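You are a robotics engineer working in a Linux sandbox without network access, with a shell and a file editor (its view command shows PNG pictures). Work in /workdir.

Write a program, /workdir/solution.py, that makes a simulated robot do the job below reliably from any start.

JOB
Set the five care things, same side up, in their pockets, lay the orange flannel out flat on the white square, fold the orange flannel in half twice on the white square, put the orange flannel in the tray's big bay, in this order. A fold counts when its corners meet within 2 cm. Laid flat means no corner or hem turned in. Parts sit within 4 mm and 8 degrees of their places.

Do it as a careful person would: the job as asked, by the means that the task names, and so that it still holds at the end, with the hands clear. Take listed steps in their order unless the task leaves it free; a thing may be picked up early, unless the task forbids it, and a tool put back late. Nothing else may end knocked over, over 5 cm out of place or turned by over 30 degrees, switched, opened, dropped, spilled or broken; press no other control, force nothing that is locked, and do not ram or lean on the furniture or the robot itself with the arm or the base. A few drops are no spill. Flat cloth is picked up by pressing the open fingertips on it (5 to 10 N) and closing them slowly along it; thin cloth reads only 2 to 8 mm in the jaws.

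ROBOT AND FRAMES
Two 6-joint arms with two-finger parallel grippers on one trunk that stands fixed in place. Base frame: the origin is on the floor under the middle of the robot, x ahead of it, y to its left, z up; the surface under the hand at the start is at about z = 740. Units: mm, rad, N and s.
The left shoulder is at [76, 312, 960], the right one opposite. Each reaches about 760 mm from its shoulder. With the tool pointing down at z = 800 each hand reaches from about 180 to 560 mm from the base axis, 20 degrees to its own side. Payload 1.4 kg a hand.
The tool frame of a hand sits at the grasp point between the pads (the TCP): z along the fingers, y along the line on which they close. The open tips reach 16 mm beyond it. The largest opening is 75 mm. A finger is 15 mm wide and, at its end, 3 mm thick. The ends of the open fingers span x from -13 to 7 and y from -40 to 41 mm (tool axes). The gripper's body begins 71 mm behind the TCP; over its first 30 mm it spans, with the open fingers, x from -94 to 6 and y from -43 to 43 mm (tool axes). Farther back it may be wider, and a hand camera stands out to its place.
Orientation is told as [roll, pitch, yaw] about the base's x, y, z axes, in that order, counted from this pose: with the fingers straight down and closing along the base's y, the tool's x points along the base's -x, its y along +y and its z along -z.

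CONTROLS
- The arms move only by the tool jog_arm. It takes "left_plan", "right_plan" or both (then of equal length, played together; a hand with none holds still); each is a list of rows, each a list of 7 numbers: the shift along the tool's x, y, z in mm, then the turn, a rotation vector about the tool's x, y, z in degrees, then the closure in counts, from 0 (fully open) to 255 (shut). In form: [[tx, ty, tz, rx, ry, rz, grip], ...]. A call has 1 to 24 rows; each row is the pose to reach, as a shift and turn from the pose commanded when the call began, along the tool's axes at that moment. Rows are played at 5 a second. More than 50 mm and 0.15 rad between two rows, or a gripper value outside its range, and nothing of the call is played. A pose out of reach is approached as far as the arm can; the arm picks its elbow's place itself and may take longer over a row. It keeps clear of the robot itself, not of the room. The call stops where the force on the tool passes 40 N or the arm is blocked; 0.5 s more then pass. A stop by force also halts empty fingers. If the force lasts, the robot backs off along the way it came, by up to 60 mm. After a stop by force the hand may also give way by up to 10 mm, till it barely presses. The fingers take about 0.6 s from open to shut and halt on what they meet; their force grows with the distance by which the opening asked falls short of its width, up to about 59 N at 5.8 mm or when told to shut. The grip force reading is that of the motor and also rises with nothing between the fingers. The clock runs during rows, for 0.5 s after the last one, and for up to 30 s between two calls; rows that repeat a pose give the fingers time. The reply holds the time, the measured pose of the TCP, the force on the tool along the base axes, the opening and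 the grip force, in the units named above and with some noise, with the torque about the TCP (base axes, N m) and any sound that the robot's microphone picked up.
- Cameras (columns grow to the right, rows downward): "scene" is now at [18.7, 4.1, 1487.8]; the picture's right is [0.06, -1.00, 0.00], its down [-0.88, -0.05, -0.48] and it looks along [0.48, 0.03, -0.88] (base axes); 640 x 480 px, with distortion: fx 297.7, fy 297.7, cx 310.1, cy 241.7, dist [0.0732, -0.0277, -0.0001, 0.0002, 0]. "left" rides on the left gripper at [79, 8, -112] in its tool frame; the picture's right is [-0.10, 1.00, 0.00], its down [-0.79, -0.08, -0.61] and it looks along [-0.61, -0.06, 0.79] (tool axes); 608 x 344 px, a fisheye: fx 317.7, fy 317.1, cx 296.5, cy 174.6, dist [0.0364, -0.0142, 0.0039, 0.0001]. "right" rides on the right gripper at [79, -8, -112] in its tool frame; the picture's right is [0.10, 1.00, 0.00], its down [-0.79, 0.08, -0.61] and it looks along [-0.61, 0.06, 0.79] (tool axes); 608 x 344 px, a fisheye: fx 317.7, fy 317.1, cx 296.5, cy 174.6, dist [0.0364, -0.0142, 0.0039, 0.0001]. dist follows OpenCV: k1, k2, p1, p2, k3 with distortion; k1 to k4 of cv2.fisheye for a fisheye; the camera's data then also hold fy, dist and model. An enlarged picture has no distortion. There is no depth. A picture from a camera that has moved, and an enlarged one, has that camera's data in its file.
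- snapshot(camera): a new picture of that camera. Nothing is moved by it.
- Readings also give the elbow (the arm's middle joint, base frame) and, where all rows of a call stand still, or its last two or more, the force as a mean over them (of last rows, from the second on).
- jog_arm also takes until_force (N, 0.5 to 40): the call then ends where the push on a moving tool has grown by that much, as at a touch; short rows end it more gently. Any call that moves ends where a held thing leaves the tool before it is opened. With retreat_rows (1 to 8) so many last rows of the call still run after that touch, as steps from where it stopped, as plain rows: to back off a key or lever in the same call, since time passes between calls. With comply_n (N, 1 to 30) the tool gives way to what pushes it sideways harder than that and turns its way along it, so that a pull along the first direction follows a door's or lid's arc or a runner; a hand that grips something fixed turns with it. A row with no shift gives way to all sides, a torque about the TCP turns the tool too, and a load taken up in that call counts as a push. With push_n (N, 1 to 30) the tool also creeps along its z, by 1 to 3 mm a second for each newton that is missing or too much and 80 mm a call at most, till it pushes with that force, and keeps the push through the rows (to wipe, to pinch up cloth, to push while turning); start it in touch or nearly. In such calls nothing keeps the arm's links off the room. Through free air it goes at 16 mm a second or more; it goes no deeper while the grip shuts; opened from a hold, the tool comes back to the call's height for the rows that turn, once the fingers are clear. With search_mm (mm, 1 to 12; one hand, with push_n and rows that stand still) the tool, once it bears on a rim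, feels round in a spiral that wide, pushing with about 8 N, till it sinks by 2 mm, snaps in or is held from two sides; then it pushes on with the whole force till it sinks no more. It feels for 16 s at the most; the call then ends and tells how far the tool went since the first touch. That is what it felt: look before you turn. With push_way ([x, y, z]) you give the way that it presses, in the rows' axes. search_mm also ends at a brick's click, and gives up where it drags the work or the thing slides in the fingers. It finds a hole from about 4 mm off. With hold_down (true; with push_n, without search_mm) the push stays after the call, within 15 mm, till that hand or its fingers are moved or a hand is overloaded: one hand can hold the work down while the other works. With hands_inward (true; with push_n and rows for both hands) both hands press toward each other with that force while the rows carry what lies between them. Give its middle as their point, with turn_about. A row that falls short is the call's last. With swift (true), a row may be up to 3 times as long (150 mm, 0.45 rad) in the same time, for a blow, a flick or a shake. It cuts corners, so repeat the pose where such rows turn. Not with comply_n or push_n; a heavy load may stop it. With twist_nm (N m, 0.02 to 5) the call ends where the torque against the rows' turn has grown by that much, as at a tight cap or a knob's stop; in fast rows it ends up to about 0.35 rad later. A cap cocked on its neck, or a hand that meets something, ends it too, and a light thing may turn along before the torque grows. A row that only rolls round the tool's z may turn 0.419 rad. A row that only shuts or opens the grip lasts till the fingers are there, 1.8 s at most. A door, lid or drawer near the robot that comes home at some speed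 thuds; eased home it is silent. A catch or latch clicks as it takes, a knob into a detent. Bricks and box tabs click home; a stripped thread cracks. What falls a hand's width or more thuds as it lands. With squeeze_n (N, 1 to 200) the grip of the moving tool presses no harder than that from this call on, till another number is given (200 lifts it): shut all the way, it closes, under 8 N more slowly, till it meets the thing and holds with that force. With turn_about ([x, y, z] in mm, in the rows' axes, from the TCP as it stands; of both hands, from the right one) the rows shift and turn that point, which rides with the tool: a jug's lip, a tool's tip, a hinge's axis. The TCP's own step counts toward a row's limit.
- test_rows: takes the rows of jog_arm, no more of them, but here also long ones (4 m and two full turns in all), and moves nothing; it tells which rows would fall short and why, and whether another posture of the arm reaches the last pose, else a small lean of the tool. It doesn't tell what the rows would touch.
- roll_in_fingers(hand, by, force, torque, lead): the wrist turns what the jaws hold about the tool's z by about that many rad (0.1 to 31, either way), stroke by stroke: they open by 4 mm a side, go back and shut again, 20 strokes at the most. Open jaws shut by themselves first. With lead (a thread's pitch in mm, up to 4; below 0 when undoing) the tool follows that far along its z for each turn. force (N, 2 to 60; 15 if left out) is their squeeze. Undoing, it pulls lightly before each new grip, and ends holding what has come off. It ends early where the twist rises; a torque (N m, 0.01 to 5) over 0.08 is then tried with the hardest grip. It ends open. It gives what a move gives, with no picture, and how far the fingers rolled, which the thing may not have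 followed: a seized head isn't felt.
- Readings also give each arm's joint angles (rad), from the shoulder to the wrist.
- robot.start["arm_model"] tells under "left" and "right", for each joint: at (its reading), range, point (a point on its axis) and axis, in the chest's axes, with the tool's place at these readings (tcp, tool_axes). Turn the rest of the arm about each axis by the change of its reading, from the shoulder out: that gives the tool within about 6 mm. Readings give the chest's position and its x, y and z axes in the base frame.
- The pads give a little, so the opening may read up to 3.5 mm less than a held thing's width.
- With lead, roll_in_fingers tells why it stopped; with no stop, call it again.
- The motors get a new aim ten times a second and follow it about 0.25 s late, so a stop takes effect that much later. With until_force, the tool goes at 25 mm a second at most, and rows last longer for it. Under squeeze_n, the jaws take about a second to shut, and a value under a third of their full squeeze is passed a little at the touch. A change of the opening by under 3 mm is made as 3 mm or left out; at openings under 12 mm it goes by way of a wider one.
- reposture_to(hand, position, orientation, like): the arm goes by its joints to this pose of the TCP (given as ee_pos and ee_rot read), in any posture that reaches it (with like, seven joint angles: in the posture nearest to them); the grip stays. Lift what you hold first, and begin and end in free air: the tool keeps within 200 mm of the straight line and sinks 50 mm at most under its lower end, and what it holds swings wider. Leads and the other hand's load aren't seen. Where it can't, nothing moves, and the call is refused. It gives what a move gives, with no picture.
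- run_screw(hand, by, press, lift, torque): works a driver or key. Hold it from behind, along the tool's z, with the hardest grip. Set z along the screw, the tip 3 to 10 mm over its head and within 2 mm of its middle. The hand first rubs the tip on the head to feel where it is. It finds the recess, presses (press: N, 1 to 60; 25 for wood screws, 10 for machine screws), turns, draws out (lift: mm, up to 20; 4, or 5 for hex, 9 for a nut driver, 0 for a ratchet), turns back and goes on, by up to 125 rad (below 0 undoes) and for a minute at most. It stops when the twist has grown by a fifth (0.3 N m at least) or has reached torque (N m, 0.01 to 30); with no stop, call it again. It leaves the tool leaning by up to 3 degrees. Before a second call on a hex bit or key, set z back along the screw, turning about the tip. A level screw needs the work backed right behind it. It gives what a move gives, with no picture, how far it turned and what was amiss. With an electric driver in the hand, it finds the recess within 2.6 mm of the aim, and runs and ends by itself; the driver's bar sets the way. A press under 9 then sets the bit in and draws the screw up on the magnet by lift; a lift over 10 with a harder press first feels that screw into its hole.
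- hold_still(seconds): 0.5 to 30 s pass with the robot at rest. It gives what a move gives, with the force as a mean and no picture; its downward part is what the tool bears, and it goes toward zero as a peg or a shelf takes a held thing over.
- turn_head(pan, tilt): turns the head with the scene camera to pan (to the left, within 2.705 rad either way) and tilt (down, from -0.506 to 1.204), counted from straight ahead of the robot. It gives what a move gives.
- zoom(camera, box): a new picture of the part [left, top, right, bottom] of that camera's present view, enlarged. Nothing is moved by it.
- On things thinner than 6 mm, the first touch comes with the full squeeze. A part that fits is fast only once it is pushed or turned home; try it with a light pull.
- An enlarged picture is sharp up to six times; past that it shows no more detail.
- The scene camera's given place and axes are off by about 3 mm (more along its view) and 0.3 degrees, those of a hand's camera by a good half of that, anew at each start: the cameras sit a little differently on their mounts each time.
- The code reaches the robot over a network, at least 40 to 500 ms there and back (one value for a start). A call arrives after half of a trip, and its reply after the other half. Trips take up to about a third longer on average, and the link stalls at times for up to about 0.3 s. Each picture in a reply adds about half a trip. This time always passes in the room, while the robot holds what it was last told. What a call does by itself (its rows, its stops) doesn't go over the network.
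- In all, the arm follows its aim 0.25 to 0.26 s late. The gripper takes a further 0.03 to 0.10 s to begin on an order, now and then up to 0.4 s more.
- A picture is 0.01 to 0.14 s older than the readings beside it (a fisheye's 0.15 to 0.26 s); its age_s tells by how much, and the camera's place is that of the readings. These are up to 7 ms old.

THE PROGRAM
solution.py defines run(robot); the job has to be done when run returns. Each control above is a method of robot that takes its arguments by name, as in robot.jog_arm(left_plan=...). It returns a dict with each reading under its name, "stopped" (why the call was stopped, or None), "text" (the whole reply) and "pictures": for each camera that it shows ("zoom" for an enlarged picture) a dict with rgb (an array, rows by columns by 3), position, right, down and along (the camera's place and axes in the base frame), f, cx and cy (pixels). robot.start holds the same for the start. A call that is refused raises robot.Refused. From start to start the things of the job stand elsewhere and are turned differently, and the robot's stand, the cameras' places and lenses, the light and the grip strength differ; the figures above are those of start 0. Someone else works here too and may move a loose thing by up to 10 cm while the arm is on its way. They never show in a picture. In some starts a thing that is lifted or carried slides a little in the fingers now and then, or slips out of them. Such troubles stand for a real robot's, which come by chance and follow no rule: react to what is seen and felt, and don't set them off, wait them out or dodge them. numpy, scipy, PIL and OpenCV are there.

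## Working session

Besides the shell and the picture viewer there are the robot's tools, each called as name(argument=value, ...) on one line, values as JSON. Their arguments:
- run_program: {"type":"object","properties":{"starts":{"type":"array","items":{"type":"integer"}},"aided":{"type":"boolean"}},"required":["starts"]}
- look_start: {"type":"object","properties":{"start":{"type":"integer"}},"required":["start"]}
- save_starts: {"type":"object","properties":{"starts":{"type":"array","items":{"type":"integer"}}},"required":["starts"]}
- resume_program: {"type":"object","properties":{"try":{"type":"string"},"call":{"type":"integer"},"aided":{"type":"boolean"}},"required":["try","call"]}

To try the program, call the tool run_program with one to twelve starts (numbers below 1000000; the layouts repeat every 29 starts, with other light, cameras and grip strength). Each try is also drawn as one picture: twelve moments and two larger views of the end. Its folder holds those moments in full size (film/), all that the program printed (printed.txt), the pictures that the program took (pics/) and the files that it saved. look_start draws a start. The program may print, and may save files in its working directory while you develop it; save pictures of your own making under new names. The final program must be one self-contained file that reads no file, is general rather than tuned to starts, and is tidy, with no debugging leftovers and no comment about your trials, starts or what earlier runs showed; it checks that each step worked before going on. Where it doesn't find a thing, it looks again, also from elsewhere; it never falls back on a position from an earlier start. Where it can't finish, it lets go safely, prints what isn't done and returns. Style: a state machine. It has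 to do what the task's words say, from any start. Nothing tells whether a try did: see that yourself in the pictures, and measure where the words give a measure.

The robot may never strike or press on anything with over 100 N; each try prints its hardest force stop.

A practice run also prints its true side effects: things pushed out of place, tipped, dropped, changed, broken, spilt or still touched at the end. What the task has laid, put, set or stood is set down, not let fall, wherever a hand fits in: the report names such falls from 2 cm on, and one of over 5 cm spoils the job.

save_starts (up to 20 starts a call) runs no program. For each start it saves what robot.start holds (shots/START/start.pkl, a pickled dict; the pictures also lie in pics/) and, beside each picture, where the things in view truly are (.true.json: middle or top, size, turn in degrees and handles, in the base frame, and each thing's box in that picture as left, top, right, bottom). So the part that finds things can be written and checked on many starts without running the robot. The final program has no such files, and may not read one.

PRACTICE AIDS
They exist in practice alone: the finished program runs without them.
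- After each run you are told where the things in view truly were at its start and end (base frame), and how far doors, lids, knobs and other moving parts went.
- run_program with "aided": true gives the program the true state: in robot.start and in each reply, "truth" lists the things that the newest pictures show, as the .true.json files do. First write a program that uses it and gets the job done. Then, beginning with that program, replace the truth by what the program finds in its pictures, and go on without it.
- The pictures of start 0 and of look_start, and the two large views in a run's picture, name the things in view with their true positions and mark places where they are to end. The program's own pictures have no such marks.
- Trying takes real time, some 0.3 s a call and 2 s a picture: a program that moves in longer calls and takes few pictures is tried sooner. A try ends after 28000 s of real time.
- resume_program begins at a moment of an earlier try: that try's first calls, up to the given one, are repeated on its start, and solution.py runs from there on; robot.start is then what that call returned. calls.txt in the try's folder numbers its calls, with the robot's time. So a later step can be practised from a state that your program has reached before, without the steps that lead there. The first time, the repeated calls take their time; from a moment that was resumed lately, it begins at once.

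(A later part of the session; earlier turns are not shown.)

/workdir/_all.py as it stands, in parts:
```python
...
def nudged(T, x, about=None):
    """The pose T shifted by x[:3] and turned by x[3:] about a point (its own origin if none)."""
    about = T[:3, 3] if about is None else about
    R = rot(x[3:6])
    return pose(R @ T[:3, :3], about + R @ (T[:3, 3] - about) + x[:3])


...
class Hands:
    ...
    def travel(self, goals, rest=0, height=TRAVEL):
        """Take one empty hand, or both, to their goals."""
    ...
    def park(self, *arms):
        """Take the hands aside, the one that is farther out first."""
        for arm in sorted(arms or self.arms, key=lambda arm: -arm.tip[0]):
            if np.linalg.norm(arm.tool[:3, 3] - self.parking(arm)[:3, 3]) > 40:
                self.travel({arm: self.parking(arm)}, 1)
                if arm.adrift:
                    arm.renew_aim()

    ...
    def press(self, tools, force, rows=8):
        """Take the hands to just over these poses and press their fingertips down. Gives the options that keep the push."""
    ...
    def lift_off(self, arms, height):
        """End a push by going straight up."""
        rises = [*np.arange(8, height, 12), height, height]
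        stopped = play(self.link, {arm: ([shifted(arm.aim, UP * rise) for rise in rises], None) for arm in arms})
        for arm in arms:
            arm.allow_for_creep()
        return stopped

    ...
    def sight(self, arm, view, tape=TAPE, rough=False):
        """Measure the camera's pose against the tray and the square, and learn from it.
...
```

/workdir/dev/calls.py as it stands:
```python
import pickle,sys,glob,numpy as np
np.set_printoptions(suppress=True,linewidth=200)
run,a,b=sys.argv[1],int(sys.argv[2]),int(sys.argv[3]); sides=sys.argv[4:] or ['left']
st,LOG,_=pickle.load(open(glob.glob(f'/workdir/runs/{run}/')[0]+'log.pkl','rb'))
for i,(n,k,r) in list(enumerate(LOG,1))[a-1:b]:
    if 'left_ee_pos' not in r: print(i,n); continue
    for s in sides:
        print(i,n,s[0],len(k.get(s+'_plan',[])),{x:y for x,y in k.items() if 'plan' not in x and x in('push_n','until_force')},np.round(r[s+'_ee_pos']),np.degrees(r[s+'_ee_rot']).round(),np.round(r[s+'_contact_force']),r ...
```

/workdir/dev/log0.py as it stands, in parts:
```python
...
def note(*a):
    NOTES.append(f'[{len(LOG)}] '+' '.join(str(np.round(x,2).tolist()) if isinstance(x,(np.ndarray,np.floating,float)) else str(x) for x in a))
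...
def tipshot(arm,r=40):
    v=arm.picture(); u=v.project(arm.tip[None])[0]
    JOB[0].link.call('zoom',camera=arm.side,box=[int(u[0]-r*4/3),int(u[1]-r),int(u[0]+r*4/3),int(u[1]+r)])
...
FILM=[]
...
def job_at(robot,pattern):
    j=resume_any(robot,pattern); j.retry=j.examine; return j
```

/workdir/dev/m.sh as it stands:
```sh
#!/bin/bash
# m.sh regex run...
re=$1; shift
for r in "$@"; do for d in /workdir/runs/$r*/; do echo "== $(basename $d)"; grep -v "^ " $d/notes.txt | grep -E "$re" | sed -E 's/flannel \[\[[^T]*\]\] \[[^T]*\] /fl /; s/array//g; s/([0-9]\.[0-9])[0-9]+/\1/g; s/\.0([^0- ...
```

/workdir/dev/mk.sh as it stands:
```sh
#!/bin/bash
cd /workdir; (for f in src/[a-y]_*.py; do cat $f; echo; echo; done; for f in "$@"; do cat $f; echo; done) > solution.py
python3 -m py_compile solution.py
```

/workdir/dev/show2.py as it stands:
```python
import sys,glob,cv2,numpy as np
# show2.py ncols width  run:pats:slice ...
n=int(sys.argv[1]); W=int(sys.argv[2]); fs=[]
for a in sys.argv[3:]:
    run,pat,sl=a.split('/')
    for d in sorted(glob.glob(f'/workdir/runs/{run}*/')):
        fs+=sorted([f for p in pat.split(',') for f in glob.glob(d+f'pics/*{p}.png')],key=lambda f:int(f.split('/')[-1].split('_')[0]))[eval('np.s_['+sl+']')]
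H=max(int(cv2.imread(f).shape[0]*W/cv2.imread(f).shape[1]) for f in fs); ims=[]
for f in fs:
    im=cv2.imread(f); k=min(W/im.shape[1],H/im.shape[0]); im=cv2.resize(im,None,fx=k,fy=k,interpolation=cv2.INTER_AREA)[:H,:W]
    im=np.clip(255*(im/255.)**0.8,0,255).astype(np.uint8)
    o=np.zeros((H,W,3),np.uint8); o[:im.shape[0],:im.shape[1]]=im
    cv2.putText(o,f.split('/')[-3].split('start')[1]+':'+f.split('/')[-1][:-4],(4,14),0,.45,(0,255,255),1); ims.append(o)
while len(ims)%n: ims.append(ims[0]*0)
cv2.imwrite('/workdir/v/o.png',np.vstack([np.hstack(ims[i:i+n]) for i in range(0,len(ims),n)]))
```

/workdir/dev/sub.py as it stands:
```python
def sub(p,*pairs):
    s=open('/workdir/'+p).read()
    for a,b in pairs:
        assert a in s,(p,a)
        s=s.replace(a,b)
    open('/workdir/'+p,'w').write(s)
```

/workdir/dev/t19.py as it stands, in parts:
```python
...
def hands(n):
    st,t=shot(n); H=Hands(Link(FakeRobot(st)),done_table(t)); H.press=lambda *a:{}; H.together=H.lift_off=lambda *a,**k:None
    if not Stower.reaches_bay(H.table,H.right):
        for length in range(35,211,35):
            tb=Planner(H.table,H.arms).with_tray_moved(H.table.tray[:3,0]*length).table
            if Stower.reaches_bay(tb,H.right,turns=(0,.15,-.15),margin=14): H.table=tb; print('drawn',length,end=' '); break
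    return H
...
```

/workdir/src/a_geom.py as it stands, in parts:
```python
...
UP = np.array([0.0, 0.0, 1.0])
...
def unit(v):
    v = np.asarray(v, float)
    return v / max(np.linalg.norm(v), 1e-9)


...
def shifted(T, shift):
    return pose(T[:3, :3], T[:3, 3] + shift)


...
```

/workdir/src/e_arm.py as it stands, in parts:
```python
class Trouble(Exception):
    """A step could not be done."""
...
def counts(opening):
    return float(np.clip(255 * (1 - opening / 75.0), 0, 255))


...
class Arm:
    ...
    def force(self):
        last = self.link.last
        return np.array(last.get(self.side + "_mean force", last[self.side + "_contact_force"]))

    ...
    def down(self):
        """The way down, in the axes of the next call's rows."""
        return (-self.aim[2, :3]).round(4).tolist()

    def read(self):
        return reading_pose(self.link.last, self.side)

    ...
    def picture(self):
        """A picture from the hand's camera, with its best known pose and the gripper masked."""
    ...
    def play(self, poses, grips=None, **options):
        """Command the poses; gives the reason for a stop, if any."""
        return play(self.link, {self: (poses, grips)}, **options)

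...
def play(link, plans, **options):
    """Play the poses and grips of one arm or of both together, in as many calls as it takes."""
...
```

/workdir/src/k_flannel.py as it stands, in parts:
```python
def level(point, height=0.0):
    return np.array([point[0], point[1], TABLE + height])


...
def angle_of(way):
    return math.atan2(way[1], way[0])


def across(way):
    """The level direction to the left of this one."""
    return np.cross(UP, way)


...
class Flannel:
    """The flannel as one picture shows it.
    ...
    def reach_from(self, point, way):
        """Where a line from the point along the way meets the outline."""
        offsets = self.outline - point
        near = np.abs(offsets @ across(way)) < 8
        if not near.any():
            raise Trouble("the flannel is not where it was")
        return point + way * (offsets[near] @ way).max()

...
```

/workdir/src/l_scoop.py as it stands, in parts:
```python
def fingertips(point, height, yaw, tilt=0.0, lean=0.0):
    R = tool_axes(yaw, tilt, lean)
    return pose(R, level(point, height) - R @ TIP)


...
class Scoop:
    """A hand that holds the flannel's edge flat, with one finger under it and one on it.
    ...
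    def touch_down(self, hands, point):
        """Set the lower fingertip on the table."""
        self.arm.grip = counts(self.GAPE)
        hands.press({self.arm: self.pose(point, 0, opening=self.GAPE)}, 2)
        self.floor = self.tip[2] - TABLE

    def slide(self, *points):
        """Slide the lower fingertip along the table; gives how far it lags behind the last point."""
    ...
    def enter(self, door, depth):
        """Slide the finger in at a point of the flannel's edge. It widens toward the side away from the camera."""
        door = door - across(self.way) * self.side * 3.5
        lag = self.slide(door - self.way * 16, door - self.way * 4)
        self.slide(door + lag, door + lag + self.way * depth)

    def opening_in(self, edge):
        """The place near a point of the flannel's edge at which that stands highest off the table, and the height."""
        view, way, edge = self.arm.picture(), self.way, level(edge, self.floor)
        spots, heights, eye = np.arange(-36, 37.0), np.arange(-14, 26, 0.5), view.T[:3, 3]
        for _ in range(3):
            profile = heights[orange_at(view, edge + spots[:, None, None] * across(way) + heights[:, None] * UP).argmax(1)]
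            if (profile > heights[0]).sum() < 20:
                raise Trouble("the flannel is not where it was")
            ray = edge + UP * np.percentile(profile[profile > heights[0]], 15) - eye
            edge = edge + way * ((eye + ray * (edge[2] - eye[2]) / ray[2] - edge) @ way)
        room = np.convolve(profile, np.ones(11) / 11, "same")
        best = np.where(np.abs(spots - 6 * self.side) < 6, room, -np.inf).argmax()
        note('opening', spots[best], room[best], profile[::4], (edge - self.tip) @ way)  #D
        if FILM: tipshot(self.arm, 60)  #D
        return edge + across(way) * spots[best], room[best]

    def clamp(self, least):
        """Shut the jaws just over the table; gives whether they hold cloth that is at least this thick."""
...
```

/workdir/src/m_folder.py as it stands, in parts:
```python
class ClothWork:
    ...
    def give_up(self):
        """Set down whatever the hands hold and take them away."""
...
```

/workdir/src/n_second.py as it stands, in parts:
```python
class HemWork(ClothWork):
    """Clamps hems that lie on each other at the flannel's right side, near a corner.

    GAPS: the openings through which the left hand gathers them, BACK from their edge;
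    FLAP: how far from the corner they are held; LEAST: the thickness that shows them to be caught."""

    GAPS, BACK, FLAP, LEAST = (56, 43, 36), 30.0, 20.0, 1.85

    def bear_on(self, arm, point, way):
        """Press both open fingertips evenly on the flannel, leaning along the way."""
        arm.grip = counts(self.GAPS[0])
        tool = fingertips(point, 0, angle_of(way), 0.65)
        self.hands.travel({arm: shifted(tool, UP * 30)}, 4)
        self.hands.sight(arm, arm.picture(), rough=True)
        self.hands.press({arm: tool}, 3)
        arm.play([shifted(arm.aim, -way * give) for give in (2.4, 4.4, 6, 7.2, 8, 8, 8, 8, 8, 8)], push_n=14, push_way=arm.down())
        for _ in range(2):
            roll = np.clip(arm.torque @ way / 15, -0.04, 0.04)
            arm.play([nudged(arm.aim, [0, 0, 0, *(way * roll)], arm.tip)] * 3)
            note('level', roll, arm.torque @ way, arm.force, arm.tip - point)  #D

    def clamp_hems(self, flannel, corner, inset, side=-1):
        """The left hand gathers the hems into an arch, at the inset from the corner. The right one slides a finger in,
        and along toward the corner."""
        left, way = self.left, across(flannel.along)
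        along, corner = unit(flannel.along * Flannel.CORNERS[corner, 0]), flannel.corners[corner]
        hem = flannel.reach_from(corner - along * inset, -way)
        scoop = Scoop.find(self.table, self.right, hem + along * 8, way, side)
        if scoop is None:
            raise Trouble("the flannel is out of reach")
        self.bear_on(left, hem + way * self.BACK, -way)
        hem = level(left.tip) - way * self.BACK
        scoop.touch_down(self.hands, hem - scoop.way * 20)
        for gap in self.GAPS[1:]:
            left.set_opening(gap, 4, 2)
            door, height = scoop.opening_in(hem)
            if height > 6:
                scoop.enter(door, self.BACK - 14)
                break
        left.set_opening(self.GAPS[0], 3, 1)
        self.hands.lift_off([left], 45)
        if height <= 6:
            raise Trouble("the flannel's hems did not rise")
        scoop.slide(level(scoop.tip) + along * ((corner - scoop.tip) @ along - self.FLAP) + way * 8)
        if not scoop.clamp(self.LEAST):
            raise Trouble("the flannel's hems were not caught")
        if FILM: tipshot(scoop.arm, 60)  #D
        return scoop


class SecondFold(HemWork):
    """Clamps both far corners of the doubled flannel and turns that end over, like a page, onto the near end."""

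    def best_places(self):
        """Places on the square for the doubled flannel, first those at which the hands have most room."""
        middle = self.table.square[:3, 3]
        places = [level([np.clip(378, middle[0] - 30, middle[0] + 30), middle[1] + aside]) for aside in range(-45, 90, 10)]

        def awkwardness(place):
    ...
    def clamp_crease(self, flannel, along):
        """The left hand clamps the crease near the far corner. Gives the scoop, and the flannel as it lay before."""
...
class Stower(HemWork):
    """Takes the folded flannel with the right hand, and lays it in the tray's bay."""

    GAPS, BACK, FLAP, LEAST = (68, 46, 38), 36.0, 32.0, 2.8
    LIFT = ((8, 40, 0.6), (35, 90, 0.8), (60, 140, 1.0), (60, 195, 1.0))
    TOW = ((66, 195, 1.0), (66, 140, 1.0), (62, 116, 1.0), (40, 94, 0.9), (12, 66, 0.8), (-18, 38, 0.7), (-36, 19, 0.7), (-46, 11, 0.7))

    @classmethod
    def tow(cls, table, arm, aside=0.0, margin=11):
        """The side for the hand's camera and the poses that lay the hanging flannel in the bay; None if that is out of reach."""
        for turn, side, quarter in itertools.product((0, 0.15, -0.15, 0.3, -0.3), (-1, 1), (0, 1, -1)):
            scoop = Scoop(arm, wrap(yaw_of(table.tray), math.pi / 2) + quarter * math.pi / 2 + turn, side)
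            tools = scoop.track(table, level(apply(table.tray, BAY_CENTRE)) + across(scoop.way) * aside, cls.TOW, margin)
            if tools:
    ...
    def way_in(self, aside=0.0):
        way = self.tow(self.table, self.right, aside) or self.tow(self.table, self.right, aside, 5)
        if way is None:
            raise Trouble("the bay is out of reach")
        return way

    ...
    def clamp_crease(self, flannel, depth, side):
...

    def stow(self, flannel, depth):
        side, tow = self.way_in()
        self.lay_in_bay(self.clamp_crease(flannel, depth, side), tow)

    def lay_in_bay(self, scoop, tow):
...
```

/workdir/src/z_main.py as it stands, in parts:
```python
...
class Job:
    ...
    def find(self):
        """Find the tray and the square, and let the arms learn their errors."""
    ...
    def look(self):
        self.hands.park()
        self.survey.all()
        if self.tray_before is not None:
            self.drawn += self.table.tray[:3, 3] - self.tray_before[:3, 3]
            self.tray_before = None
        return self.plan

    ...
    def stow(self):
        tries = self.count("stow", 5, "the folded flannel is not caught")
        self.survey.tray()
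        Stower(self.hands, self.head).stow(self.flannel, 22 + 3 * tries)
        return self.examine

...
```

View /workdir/v/o.png

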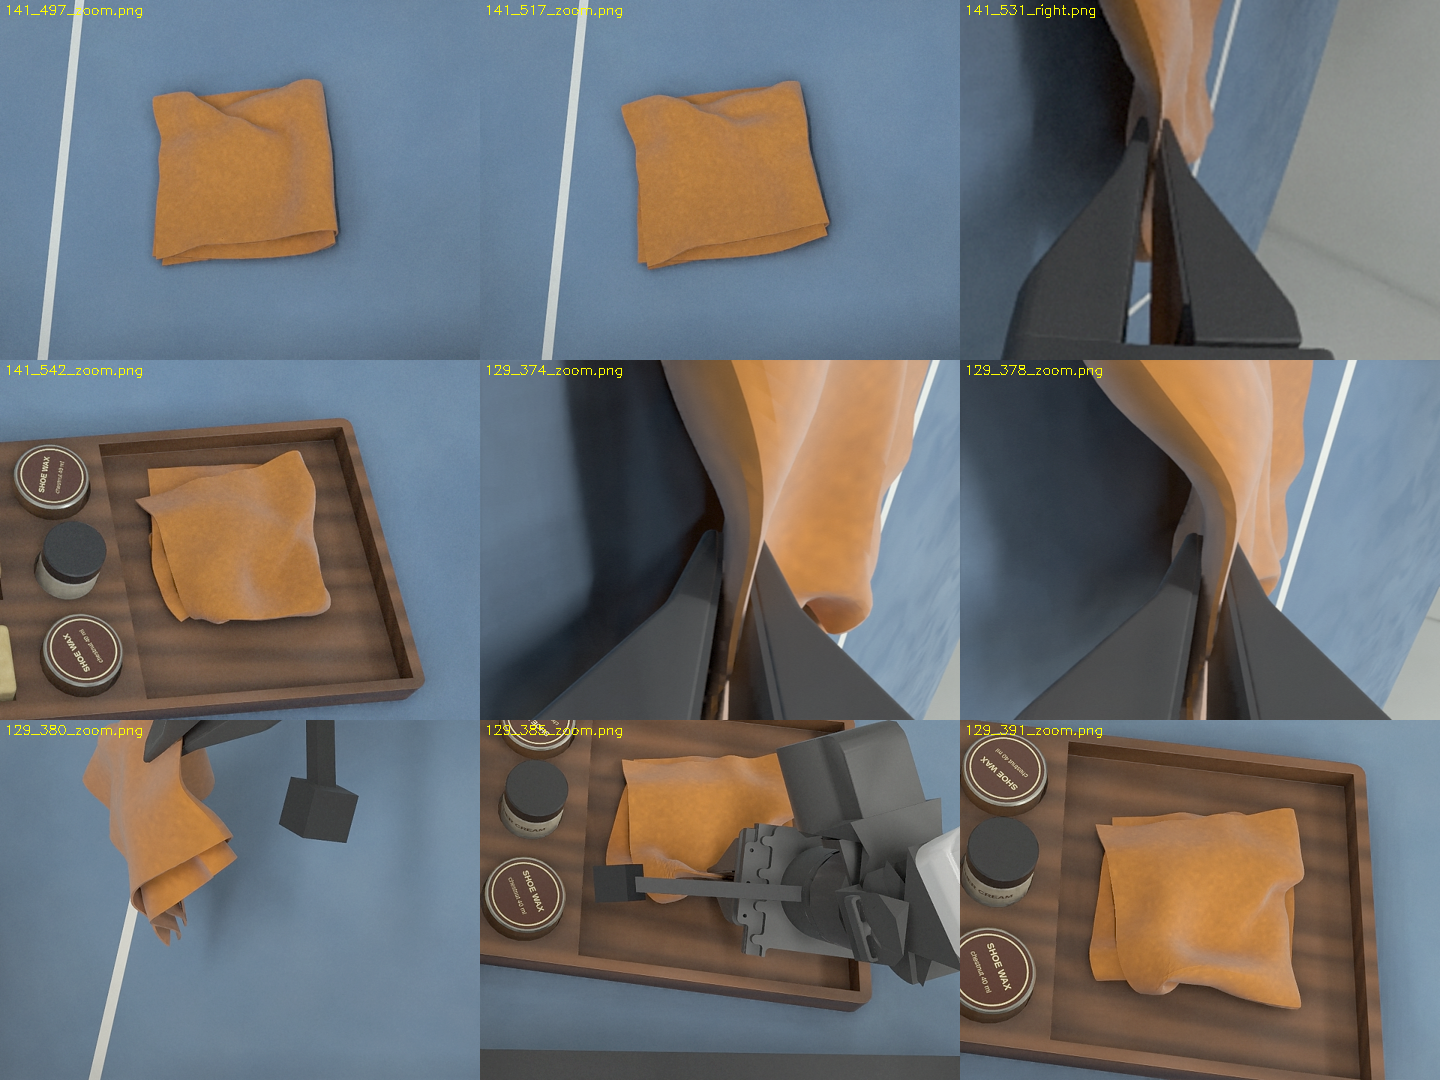

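```bash
cd /workdir && grep -n "np.where(np.abs(spots" dev/l_126.py; cp src/n_second.py dev/n_141.py; python3 - <<'E'
exec(open('/workdir/dev/sub.py').read())
s=open('src/n_second.py').read()
old=s[s.index('class HemWork'):s.index('class SecondFold')]
new='''class HemWork(ClothWork):
    """Clamps hems that lie on each other at the flannel's right side, near a corner.

    GAPS: the openings through which the left hand gathers them, BACK from their edge; CANT: by how much it has to
    lean to stand on both the flannel and the table; FLAP: how far from the corner they are held; LEAST: the thickness
    that shows them to be caught."""

    GAPS, BACK, CANT, FLAP, LEAST = (68, 46, 38), 30.0, 0.055, 20.0, 1.85

    def bear_on(self, point, way, outward):
        """Press the left hand's open fingertips down, leaning along the way; the outward one stands on the table."""
        arm, tool = self.left, fingertips(point, 0, angle_of(way), 0.65)
        arm.grip, tool = counts(self.GAPS[0]), nudged(tool, [0, 0, 0, *(across(outward) * self.CANT)], point)
        self.hands.travel({arm: shifted(tool, UP * 30)}, 4)
        self.hands.sight(arm, arm.picture(), rough=True)
        self.hands.press({arm: tool}, 3)
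        arm.play([shifted(arm.aim, -way * give) for give in (2.4, 4.4, 6, 7.2, 8, 8, 8, 8, 8, 8)], push_n=14, push_way=arm.down())
        note('borne', arm.force, arm.tip - point)  #D

    def gather(self, gap, outward):
        """Close the left hand's fingers by the outward one alone, which pushes the flannel's edge before it."""
        arm = self.left
        for _ in range(3):
            gaps = np.linspace(arm.opening, gap, 6)[[1, 2, 3, 4, 5, 5, 5]]
            stopped = arm.play([shifted(arm.aim, outward * (g - arm.opening) / 2) for g in gaps], [counts(g) for g in gaps])
            note('gathered', arm.opening, arm.tip, arm.force, stopped)  #D
            if not stopped or arm.opening < gap + 3:
                break

    def clamp_hems(self, flannel, corner, outside, side=-1):
        """The left hand, with one finger so far outside the corner, pushes the hems up into an arch. The right one
        slides a finger in, and along toward the corner."""
        left, way = self.left, across(flannel.along)
        outward, corner = unit(flannel.along * Flannel.CORNERS[corner, 0]), flannel.corners[corner]
        hem = flannel.reach_from(corner - outward * 30, -way)
        edge = flannel.reach_from(hem + way * self.BACK, outward)
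        scoop = Scoop.find(self.table, self.right, hem, way, side)
        if scoop is None:
            raise Trouble("the flannel is out of reach")
        self.bear_on(edge + outward * (outside - self.GAPS[0] / 2), -way, outward)
        for gap in self.GAPS[1:]:
            self.gather(gap, outward)
            hem = level(left.tip) - way * self.BACK
            if gap == self.GAPS[1]:
                scoop.touch_down(self.hands, hem - scoop.way * 20)
            door, height = scoop.opening_in(hem)
            if height > 7:
                scoop.enter(door, self.BACK - 12)
                break
        self.hands.lift_off([left], 45)
        if height <= 7:
            raise Trouble("the flannel's hems did not rise")
        if FILM: tipshot(scoop.arm, 60)  #D
        scoop.slide(level(scoop.tip) + outward * max(5.0, (corner - scoop.tip) @ outward - self.FLAP) + way * 8)
        if not scoop.clamp(self.LEAST):
            raise Trouble("the flannel's hems were not caught")
        if FILM: tipshot(scoop.arm, 60)  #D
        return scoop


'''
sub('src/n_second.py',(old,new),('GAPS, BACK, FLAP, LEAST = (68, 46, 38), 36.0, 32.0, 2.8','CANT, FLAP, LEAST, ASIDE = 0.12, 26.0, 2.4, 26.0'),
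('''    def stow(self, flannel, depth):
        side, tow = self.way_in()
        self.lay_in_bay(self.clamp_crease(flannel, depth, side), tow)
''','''    def stow(self, flannel, outside):
        side, tow = self.way_in(self.ASIDE)
        self.lay_in_bay(self.clamp_hems(flannel, 0, outside, side), tow)
'''),
('TOW = ((66, 195, 1.0), (66, 140, 1.0), (62, 116, 1.0), (40, 94, 0.9), (12, 66, 0.8), (-18, 38, 0.7), (-36, 19, 0.7), (-46, 11, 0.7))',
 'TOW = ((80, 195, 1.0), (80, 155, 1.0), (66, 125, 1.0), (38, 96, 0.9), (8, 66, 0.8), (-22, 38, 0.7), (-40, 19, 0.7), (-50, 11, 0.7))'))
sub('src/l_scoop.py',('np.abs(spots - 6 * self.side) < 6','np.abs(spots) < 11'))
E
cat > dev/c2.py <<'E'
@guarded
def run(robot):
    j=job_at(robot,'141_start3/ck_spin.pkl'); f=Stower(j.hands,j.head); FILM.append(1)
    try: f.stow(f.look(),8)
    except Trouble as t: note('TROUBLE',t); f.give_up()
    j.hands.park(); f.look()
E
dev/mk.sh dev/log0.py src/z_main.py dev/c2.py
```

```text
101:        best = np.where(np.abs(spots) < 13, room, -np.inf).argmax()
```

resume_program(try="141_start3", call=438, aided=true)

```text
start 3: the program ran to its end; ended at 970 s after 27 calls; force stops 1, the hardest at 51 N; side effects: none; picture: runs/143_start3/film.png
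truly, at the start (base frame, mm): wooden care tray middle [393.0, -189.0, 751.0], turned 90.0 degrees; small wax tin middle [714.0, 284.0, 753.0], turned 76.0 degrees; crepe eraser middle [557.0, -420.0, 754.0], turned 129.0 degrees; small wax tin middle [250.0, -471.0, 753.0], turned -49.0 degrees; cream jar middle [355.0, 362.0, 764.0], turned -156.0 degrees; welt brush middle [430.0, 504.0, 758.0], turned 4.0 degrees; orange flannel middle [491.0, 185.0, 749.0], its own corners [[398.0, 99.0, 741.0], [533.0, 30.0, 743.0], [588.0, 272.0, 741.0], [446.0, 336.0, 741.0]], 57% lying open; white square top [347.0, 180.0, 740.0], turned -90.0 degrees; tray's big bay top [393.0, -255.0, 745.0], turned 90.0 degrees
truly, at the end (base frame, mm): wooden care tray middle [381.0, -241.0, 751.0], turned 91.0 degrees; small wax tin middle [450.0, -172.0, 762.0], turned -15.0 degrees; crepe eraser middle [310.0, -110.0, 763.0], turned 91.0 degrees; small wax tin middle [313.0, -175.0, 762.0], turned 22.0 degrees; cream jar middle [379.0, -175.0, 773.0], turned 106.0 degrees; welt brush middle [417.0, -107.0, 767.0], turned -89.0 degrees; orange flannel middle [336.0, 131.0, 745.0], its own corners [[291.0, 64.0, 741.0], [292.0, 61.0, 743.0], [286.0, 64.0, 745.0], [291.0, 61.0, 745.0]], 27% lying open; white square top [347.0, 180.0, 740.0], turned -90.0 degrees; tray's big bay top [382.0, -307.0, 745.0], turned 91.0 degrees
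```

```bash
cd /workdir; dev/m.sh 'flannel|borne|gathered|opening|slid|shut|beneath|snap|TROUB|Trace|Error' 143; python3 dev/show2.py 4 380 143/zoom/-12:
```

```text
== 143_start3
[2] fl 126 TRUE2 max 8 rel [1,-3] [-2,1] [-4,2] at [278,65,741]
[8] borne [-0.6,5.8,13.4] [-0.6,4.5,3.4]
[9] gathered 45.3 [308.3,99,742.7] [-1.7,-0,1.7]
[13] opening -8 1.5 [0,0,0,0.5,0.5,1,1.5,1.5,1.5,1.5,1.5,1,1,0.5,0.5,0,0.5,4.5,-14] 17.0
[16] gathered 38.3 [311.3,98.9,742.1] [-1.2,0.1,0.9]
[17] opening -10 1 [0,0,0,0.5,1,1,1,1,1,1,0.5,0.5,0.5,0,0,0,1,15.5,-14] 17.3
[20] TROUBLE the flannel's hems did not rise
[27] fl 127 TRUE2 max 7 rel [1,-3] [-5,0] [0,-3] at [291,64,741]
```

View /workdir/v/o.png

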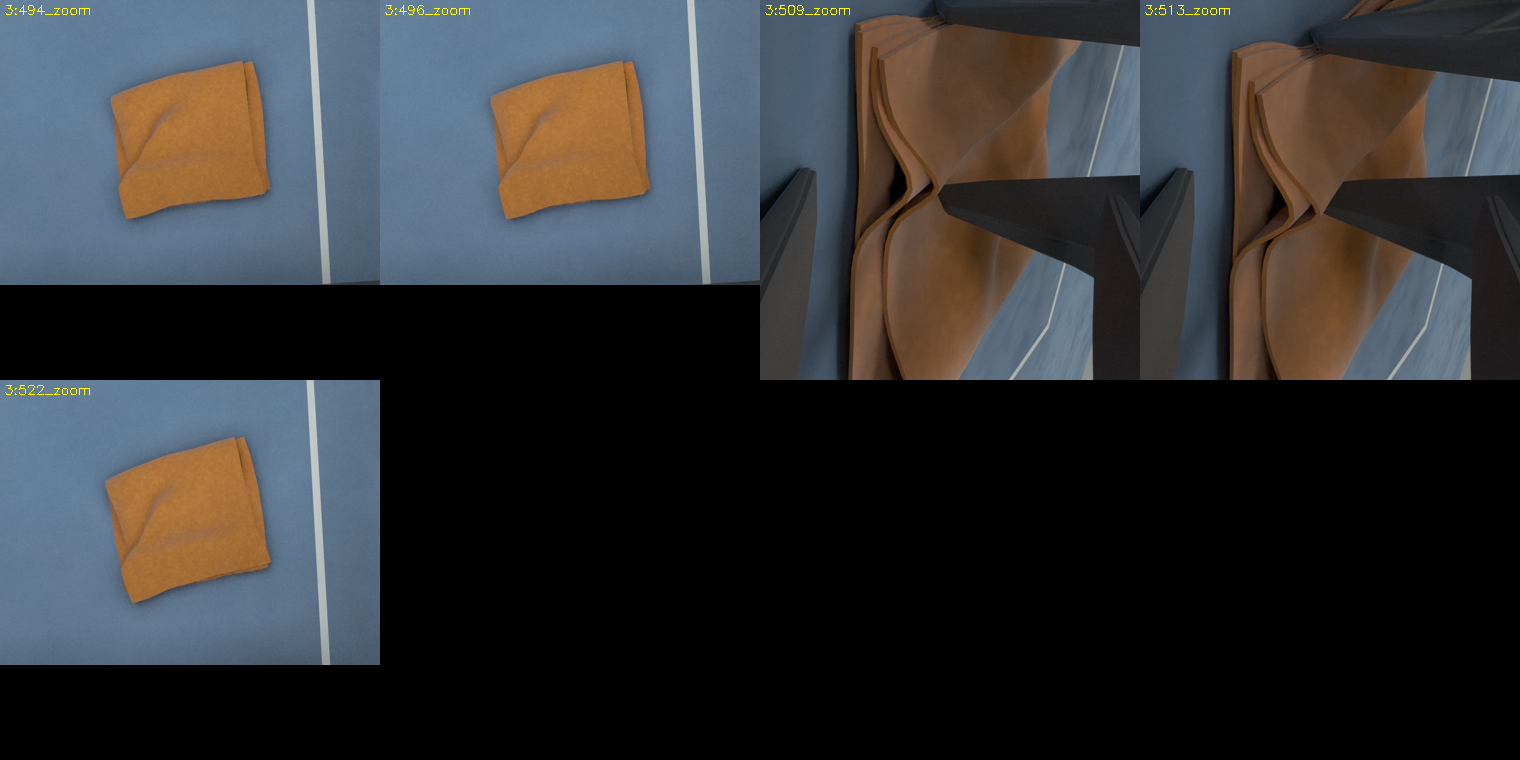

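```bash
cd /workdir && python3 dev/calls.py 143_start3 5 25 left | cut -c1-260; python3 - <<'E'
import pickle
st,L,_=pickle.load(open('/workdir/runs/143_start3/log.pkl','rb'))
for i,(n,k,r) in enumerate(L):
    if r.get('stopped'): print(i,r['stopped'],[x for x in k], r['left_ee_pos'],r['right_ee_pos'])
print(L[8][1]); print(L[8][2]['text'][:600])
E
```

```text
5 snapshot
6 jog_arm l 5 {} [301. 105. 764.] [  7. -35. -90.] [-1.  0.  1.] 68.2 
7 jog_arm l 8 {'push_n': 3} [300. 103. 755.] [  7. -36. -90.] [-1.  6. 15.] 68.2 
8 jog_arm l 10 {'push_n': 14} [300. 107. 755.] [  7. -37. -90.] [-0.  3.  6.] 68.2 stopped in row 10 (left hand): the force on the tool passed its limit at 51 N (the readings are from after the stop); the commanded pose is now the measured one
9 jog_arm l 7 {} [311. 108. 754.] [  7. -37. -90.] [-1.  0.  3.] 45.3 
10 jog_arm l 0 {} [311. 108. 754.] [  7. -37. -90.] [-1.  0.  3.] 45.3 
11 jog_arm l 0 {} [311. 108. 754.] [  7. -37. -90.] [-2.  0.  2.] 45.3 
12 jog_arm l 0 {'push_n': 2} [311. 108. 754.] [  7. -37. -90.] [-2.  1.  2.] 45.3 
13 snapshot
14 snapshot
15 zoom
16 jog_arm l 7 {} [314. 108. 754.] [  7. -37. -90.] [-1.  1.  1.] 38.3 
17 snapshot
18 snapshot
19 zoom
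20 jog_arm l 6 {} [313. 109. 797.] [  7. -37. -90.] [ 0.  0. -2.] 38.3 
21 jog_arm l 0 {} [314. 109. 798.] [  7. -37. -90.] [ 0.  0. -1.] 38.3 
22 jog_arm l 0 {} [314. 109. 798.] [  7. -37. -90.] [ 0. -1. -1.] 38.3 
23 reposture_to l 0 {} [314. 109. 798.] [  7. -37. -90.] [ 0. -0. -1.] 38.3 
24 jog_arm l 23 {} [231. 557. 960.] [-2.  1. 31.] [-1. -0. -1.] 38.3 
25 reposture_to l 0 {} [231. 557. 957.] [-2.  2. 31.] [-1. -2. -0.] 38.3 
7 stopped in row 10 (left hand): the force on the tool passed its limit at 51 N (the readings are from after the stop); the commanded pose is now the measured one ['left_plan', 'push_n', 'push_way'] [300.4, 107.3, 754.8] [230.9, -567.8, 954.3]
{'left_plan': [[0.192, 2.209, 0.106, 0.0, 0.0, 0.0, 38.216], [0.384, 4.418, 0.212, 0.0, 0.0, 0.0, 53.312], [0.576, 6.627, 0.317, 0.0, 0.0, 0.0, 68.408], [0.768, 8.837, 0.423, 0.0, 0.0, 0.0, 83.504], [0.96, 11.046, 0.529, 0.0, 0.0, 0.0, 98.6], [0.96, 11.046, 0.529, 0.0, 0.0, 0.0, 98.6], [0.96, 11.046, 0.529, 0.0, 0.0, 0.0, 98.6]]}
time_s: 937.8
left_ee_pos: [311.2, 108.3, 754.1]
left_ee_rot: [0.12, -0.649, -1.569]
left_contact_force: [-1.3, 0.1, 3.1]
left_mean force: [-1.76, -0.03, 1.72]
left_ft_torque: [0.01, 0.04, 0.03]
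left_opening: 45.3
left_grasp_force: 0.6
left_joint angles: [0.503, 0.386, 0.0, 2.539, -0.246, 1.084, -0.909]
left_elbow: [164.1, 243.0, 1205.0]
right_ee_pos: [231.0, -567.8, 954.3]
right_ee_rot: [0.038, -0.042, -0.625]
right_contact_force: [0.3, -0.9, -0.1]
right_mean force: [0.09, 0.33, -0.27]
right_ft_torque: [0.0, -0.03, 0.01]
right_opening: 22.9
right_grasp_force: 0.0
right_joint angles: [-0.981, 
```

```bash
cd /workdir && python3 - <<'E'
exec(open('/workdir/dev/sub.py').read())
sub('src/n_second.py',('''        arm.play([shifted(arm.aim, -way * give) for give in (2.4, 4.4, 6, 7.2, 8, 8, 8, 8, 8, 8)], push_n=14, push_way=arm.down())
        note('borne', arm.force, arm.tip - point)  #D
''','''        for _ in range(3):
            note('borne', arm.force, arm.tip - point)  #D
            if arm.force[2] > 11:
                break
            arm.play([shifted(arm.aim, -(UP + way * 0.6) * (15 - arm.force[2]) * share) for share in (0.2, 0.4, 0.4, 0.4)])
'''),('0.12, 26.0, 2.4, 26.0','0.1, 26.0, 2.4, 26.0'))
E
dev/mk.sh dev/log0.py src/z_main.py dev/c2.py
```

```text
(no output)
```

resume_program(try="141_start3", call=438, aided=true)

```text
start 3: the program ran to its end; ended at 969 s after 27 calls; force stops 0; side effects: none; picture: runs/144_start3/film.png
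truly, at the start (base frame, mm): wooden care tray middle [393.0, -189.0, 751.0], turned 90.0 degrees; small wax tin middle [714.0, 284.0, 753.0], turned 76.0 degrees; crepe eraser middle [557.0, -420.0, 754.0], turned 129.0 degrees; small wax tin middle [250.0, -471.0, 753.0], turned -49.0 degrees; cream jar middle [355.0, 362.0, 764.0], turned -156.0 degrees; welt brush middle [430.0, 504.0, 758.0], turned 4.0 degrees; orange flannel middle [491.0, 185.0, 749.0], its own corners [[398.0, 99.0, 741.0], [533.0, 30.0, 743.0], [588.0, 272.0, 741.0], [446.0, 336.0, 741.0]], 57% lying open; white square top [347.0, 180.0, 740.0], turned -90.0 degrees; tray's big bay top [393.0, -255.0, 745.0], turned 90.0 degrees
truly, at the end (base frame, mm): wooden care tray middle [381.0, -241.0, 751.0], turned 91.0 degrees; small wax tin middle [450.0, -172.0, 762.0], turned -15.0 degrees; crepe eraser middle [310.0, -110.0, 763.0], turned 91.0 degrees; small wax tin middle [313.0, -175.0, 762.0], turned 22.0 degrees; cream jar middle [379.0, -175.0, 773.0], turned 106.0 degrees; welt brush middle [417.0, -107.0, 767.0], turned -89.0 degrees; orange flannel middle [333.0, 122.0, 745.0], its own corners [[285.0, 59.0, 741.0], [284.0, 57.0, 743.0], [278.0, 58.0, 743.0], [284.0, 54.0, 744.0]], 27% lying open; white square top [347.0, 180.0, 740.0], turned -90.0 degrees; tray's big bay top [382.0, -307.0, 745.0], turned 91.0 degrees
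```

```bash
cd /workdir; dev/m.sh 'flannel|borne|gathered|opening|slid|shut|beneath|snap|TROUB|Trace|Error' 144; python3 dev/show2.py 4 380 144/zoom/-12:
```

```text
== 144_start3
[2] fl 126 TRUE2 max 8 rel [1,-3] [-2,1] [-4,2] at [278,65,741]
[7] borne [-0.8,2.5,5.8] [-0.2,0.1,2.8]
[8] borne [-2.1,13.4,29.1] [-0.7,0.3,1.6]
[9] gathered 44.9 [306,89.6,741.3] [-5.7,5.3,16.4]
[13] opening 9 2 [-0.5,-0.5,0,0,0.5,0.5,0.5,1,1.5,1.5,2,2,2,1.5,1.5,2,2,2,-14] 18.8
[16] gathered 38.6 [314.7,89.9,741.5] [-3.1,1.8,8.4]
[17] opening 10 5.1 [0,0,0,0,0,0,0.5,0.5,0.5,1.5,2.5,4,6,9,9.5,6,2.5,15,-14] 17.8
[20] TROUBLE the flannel's hems did not rise
[27] fl 127 TRUE2 max 7 rel [-1,-2] [-7,-1] [-1,-5] at [285,59,741]
```

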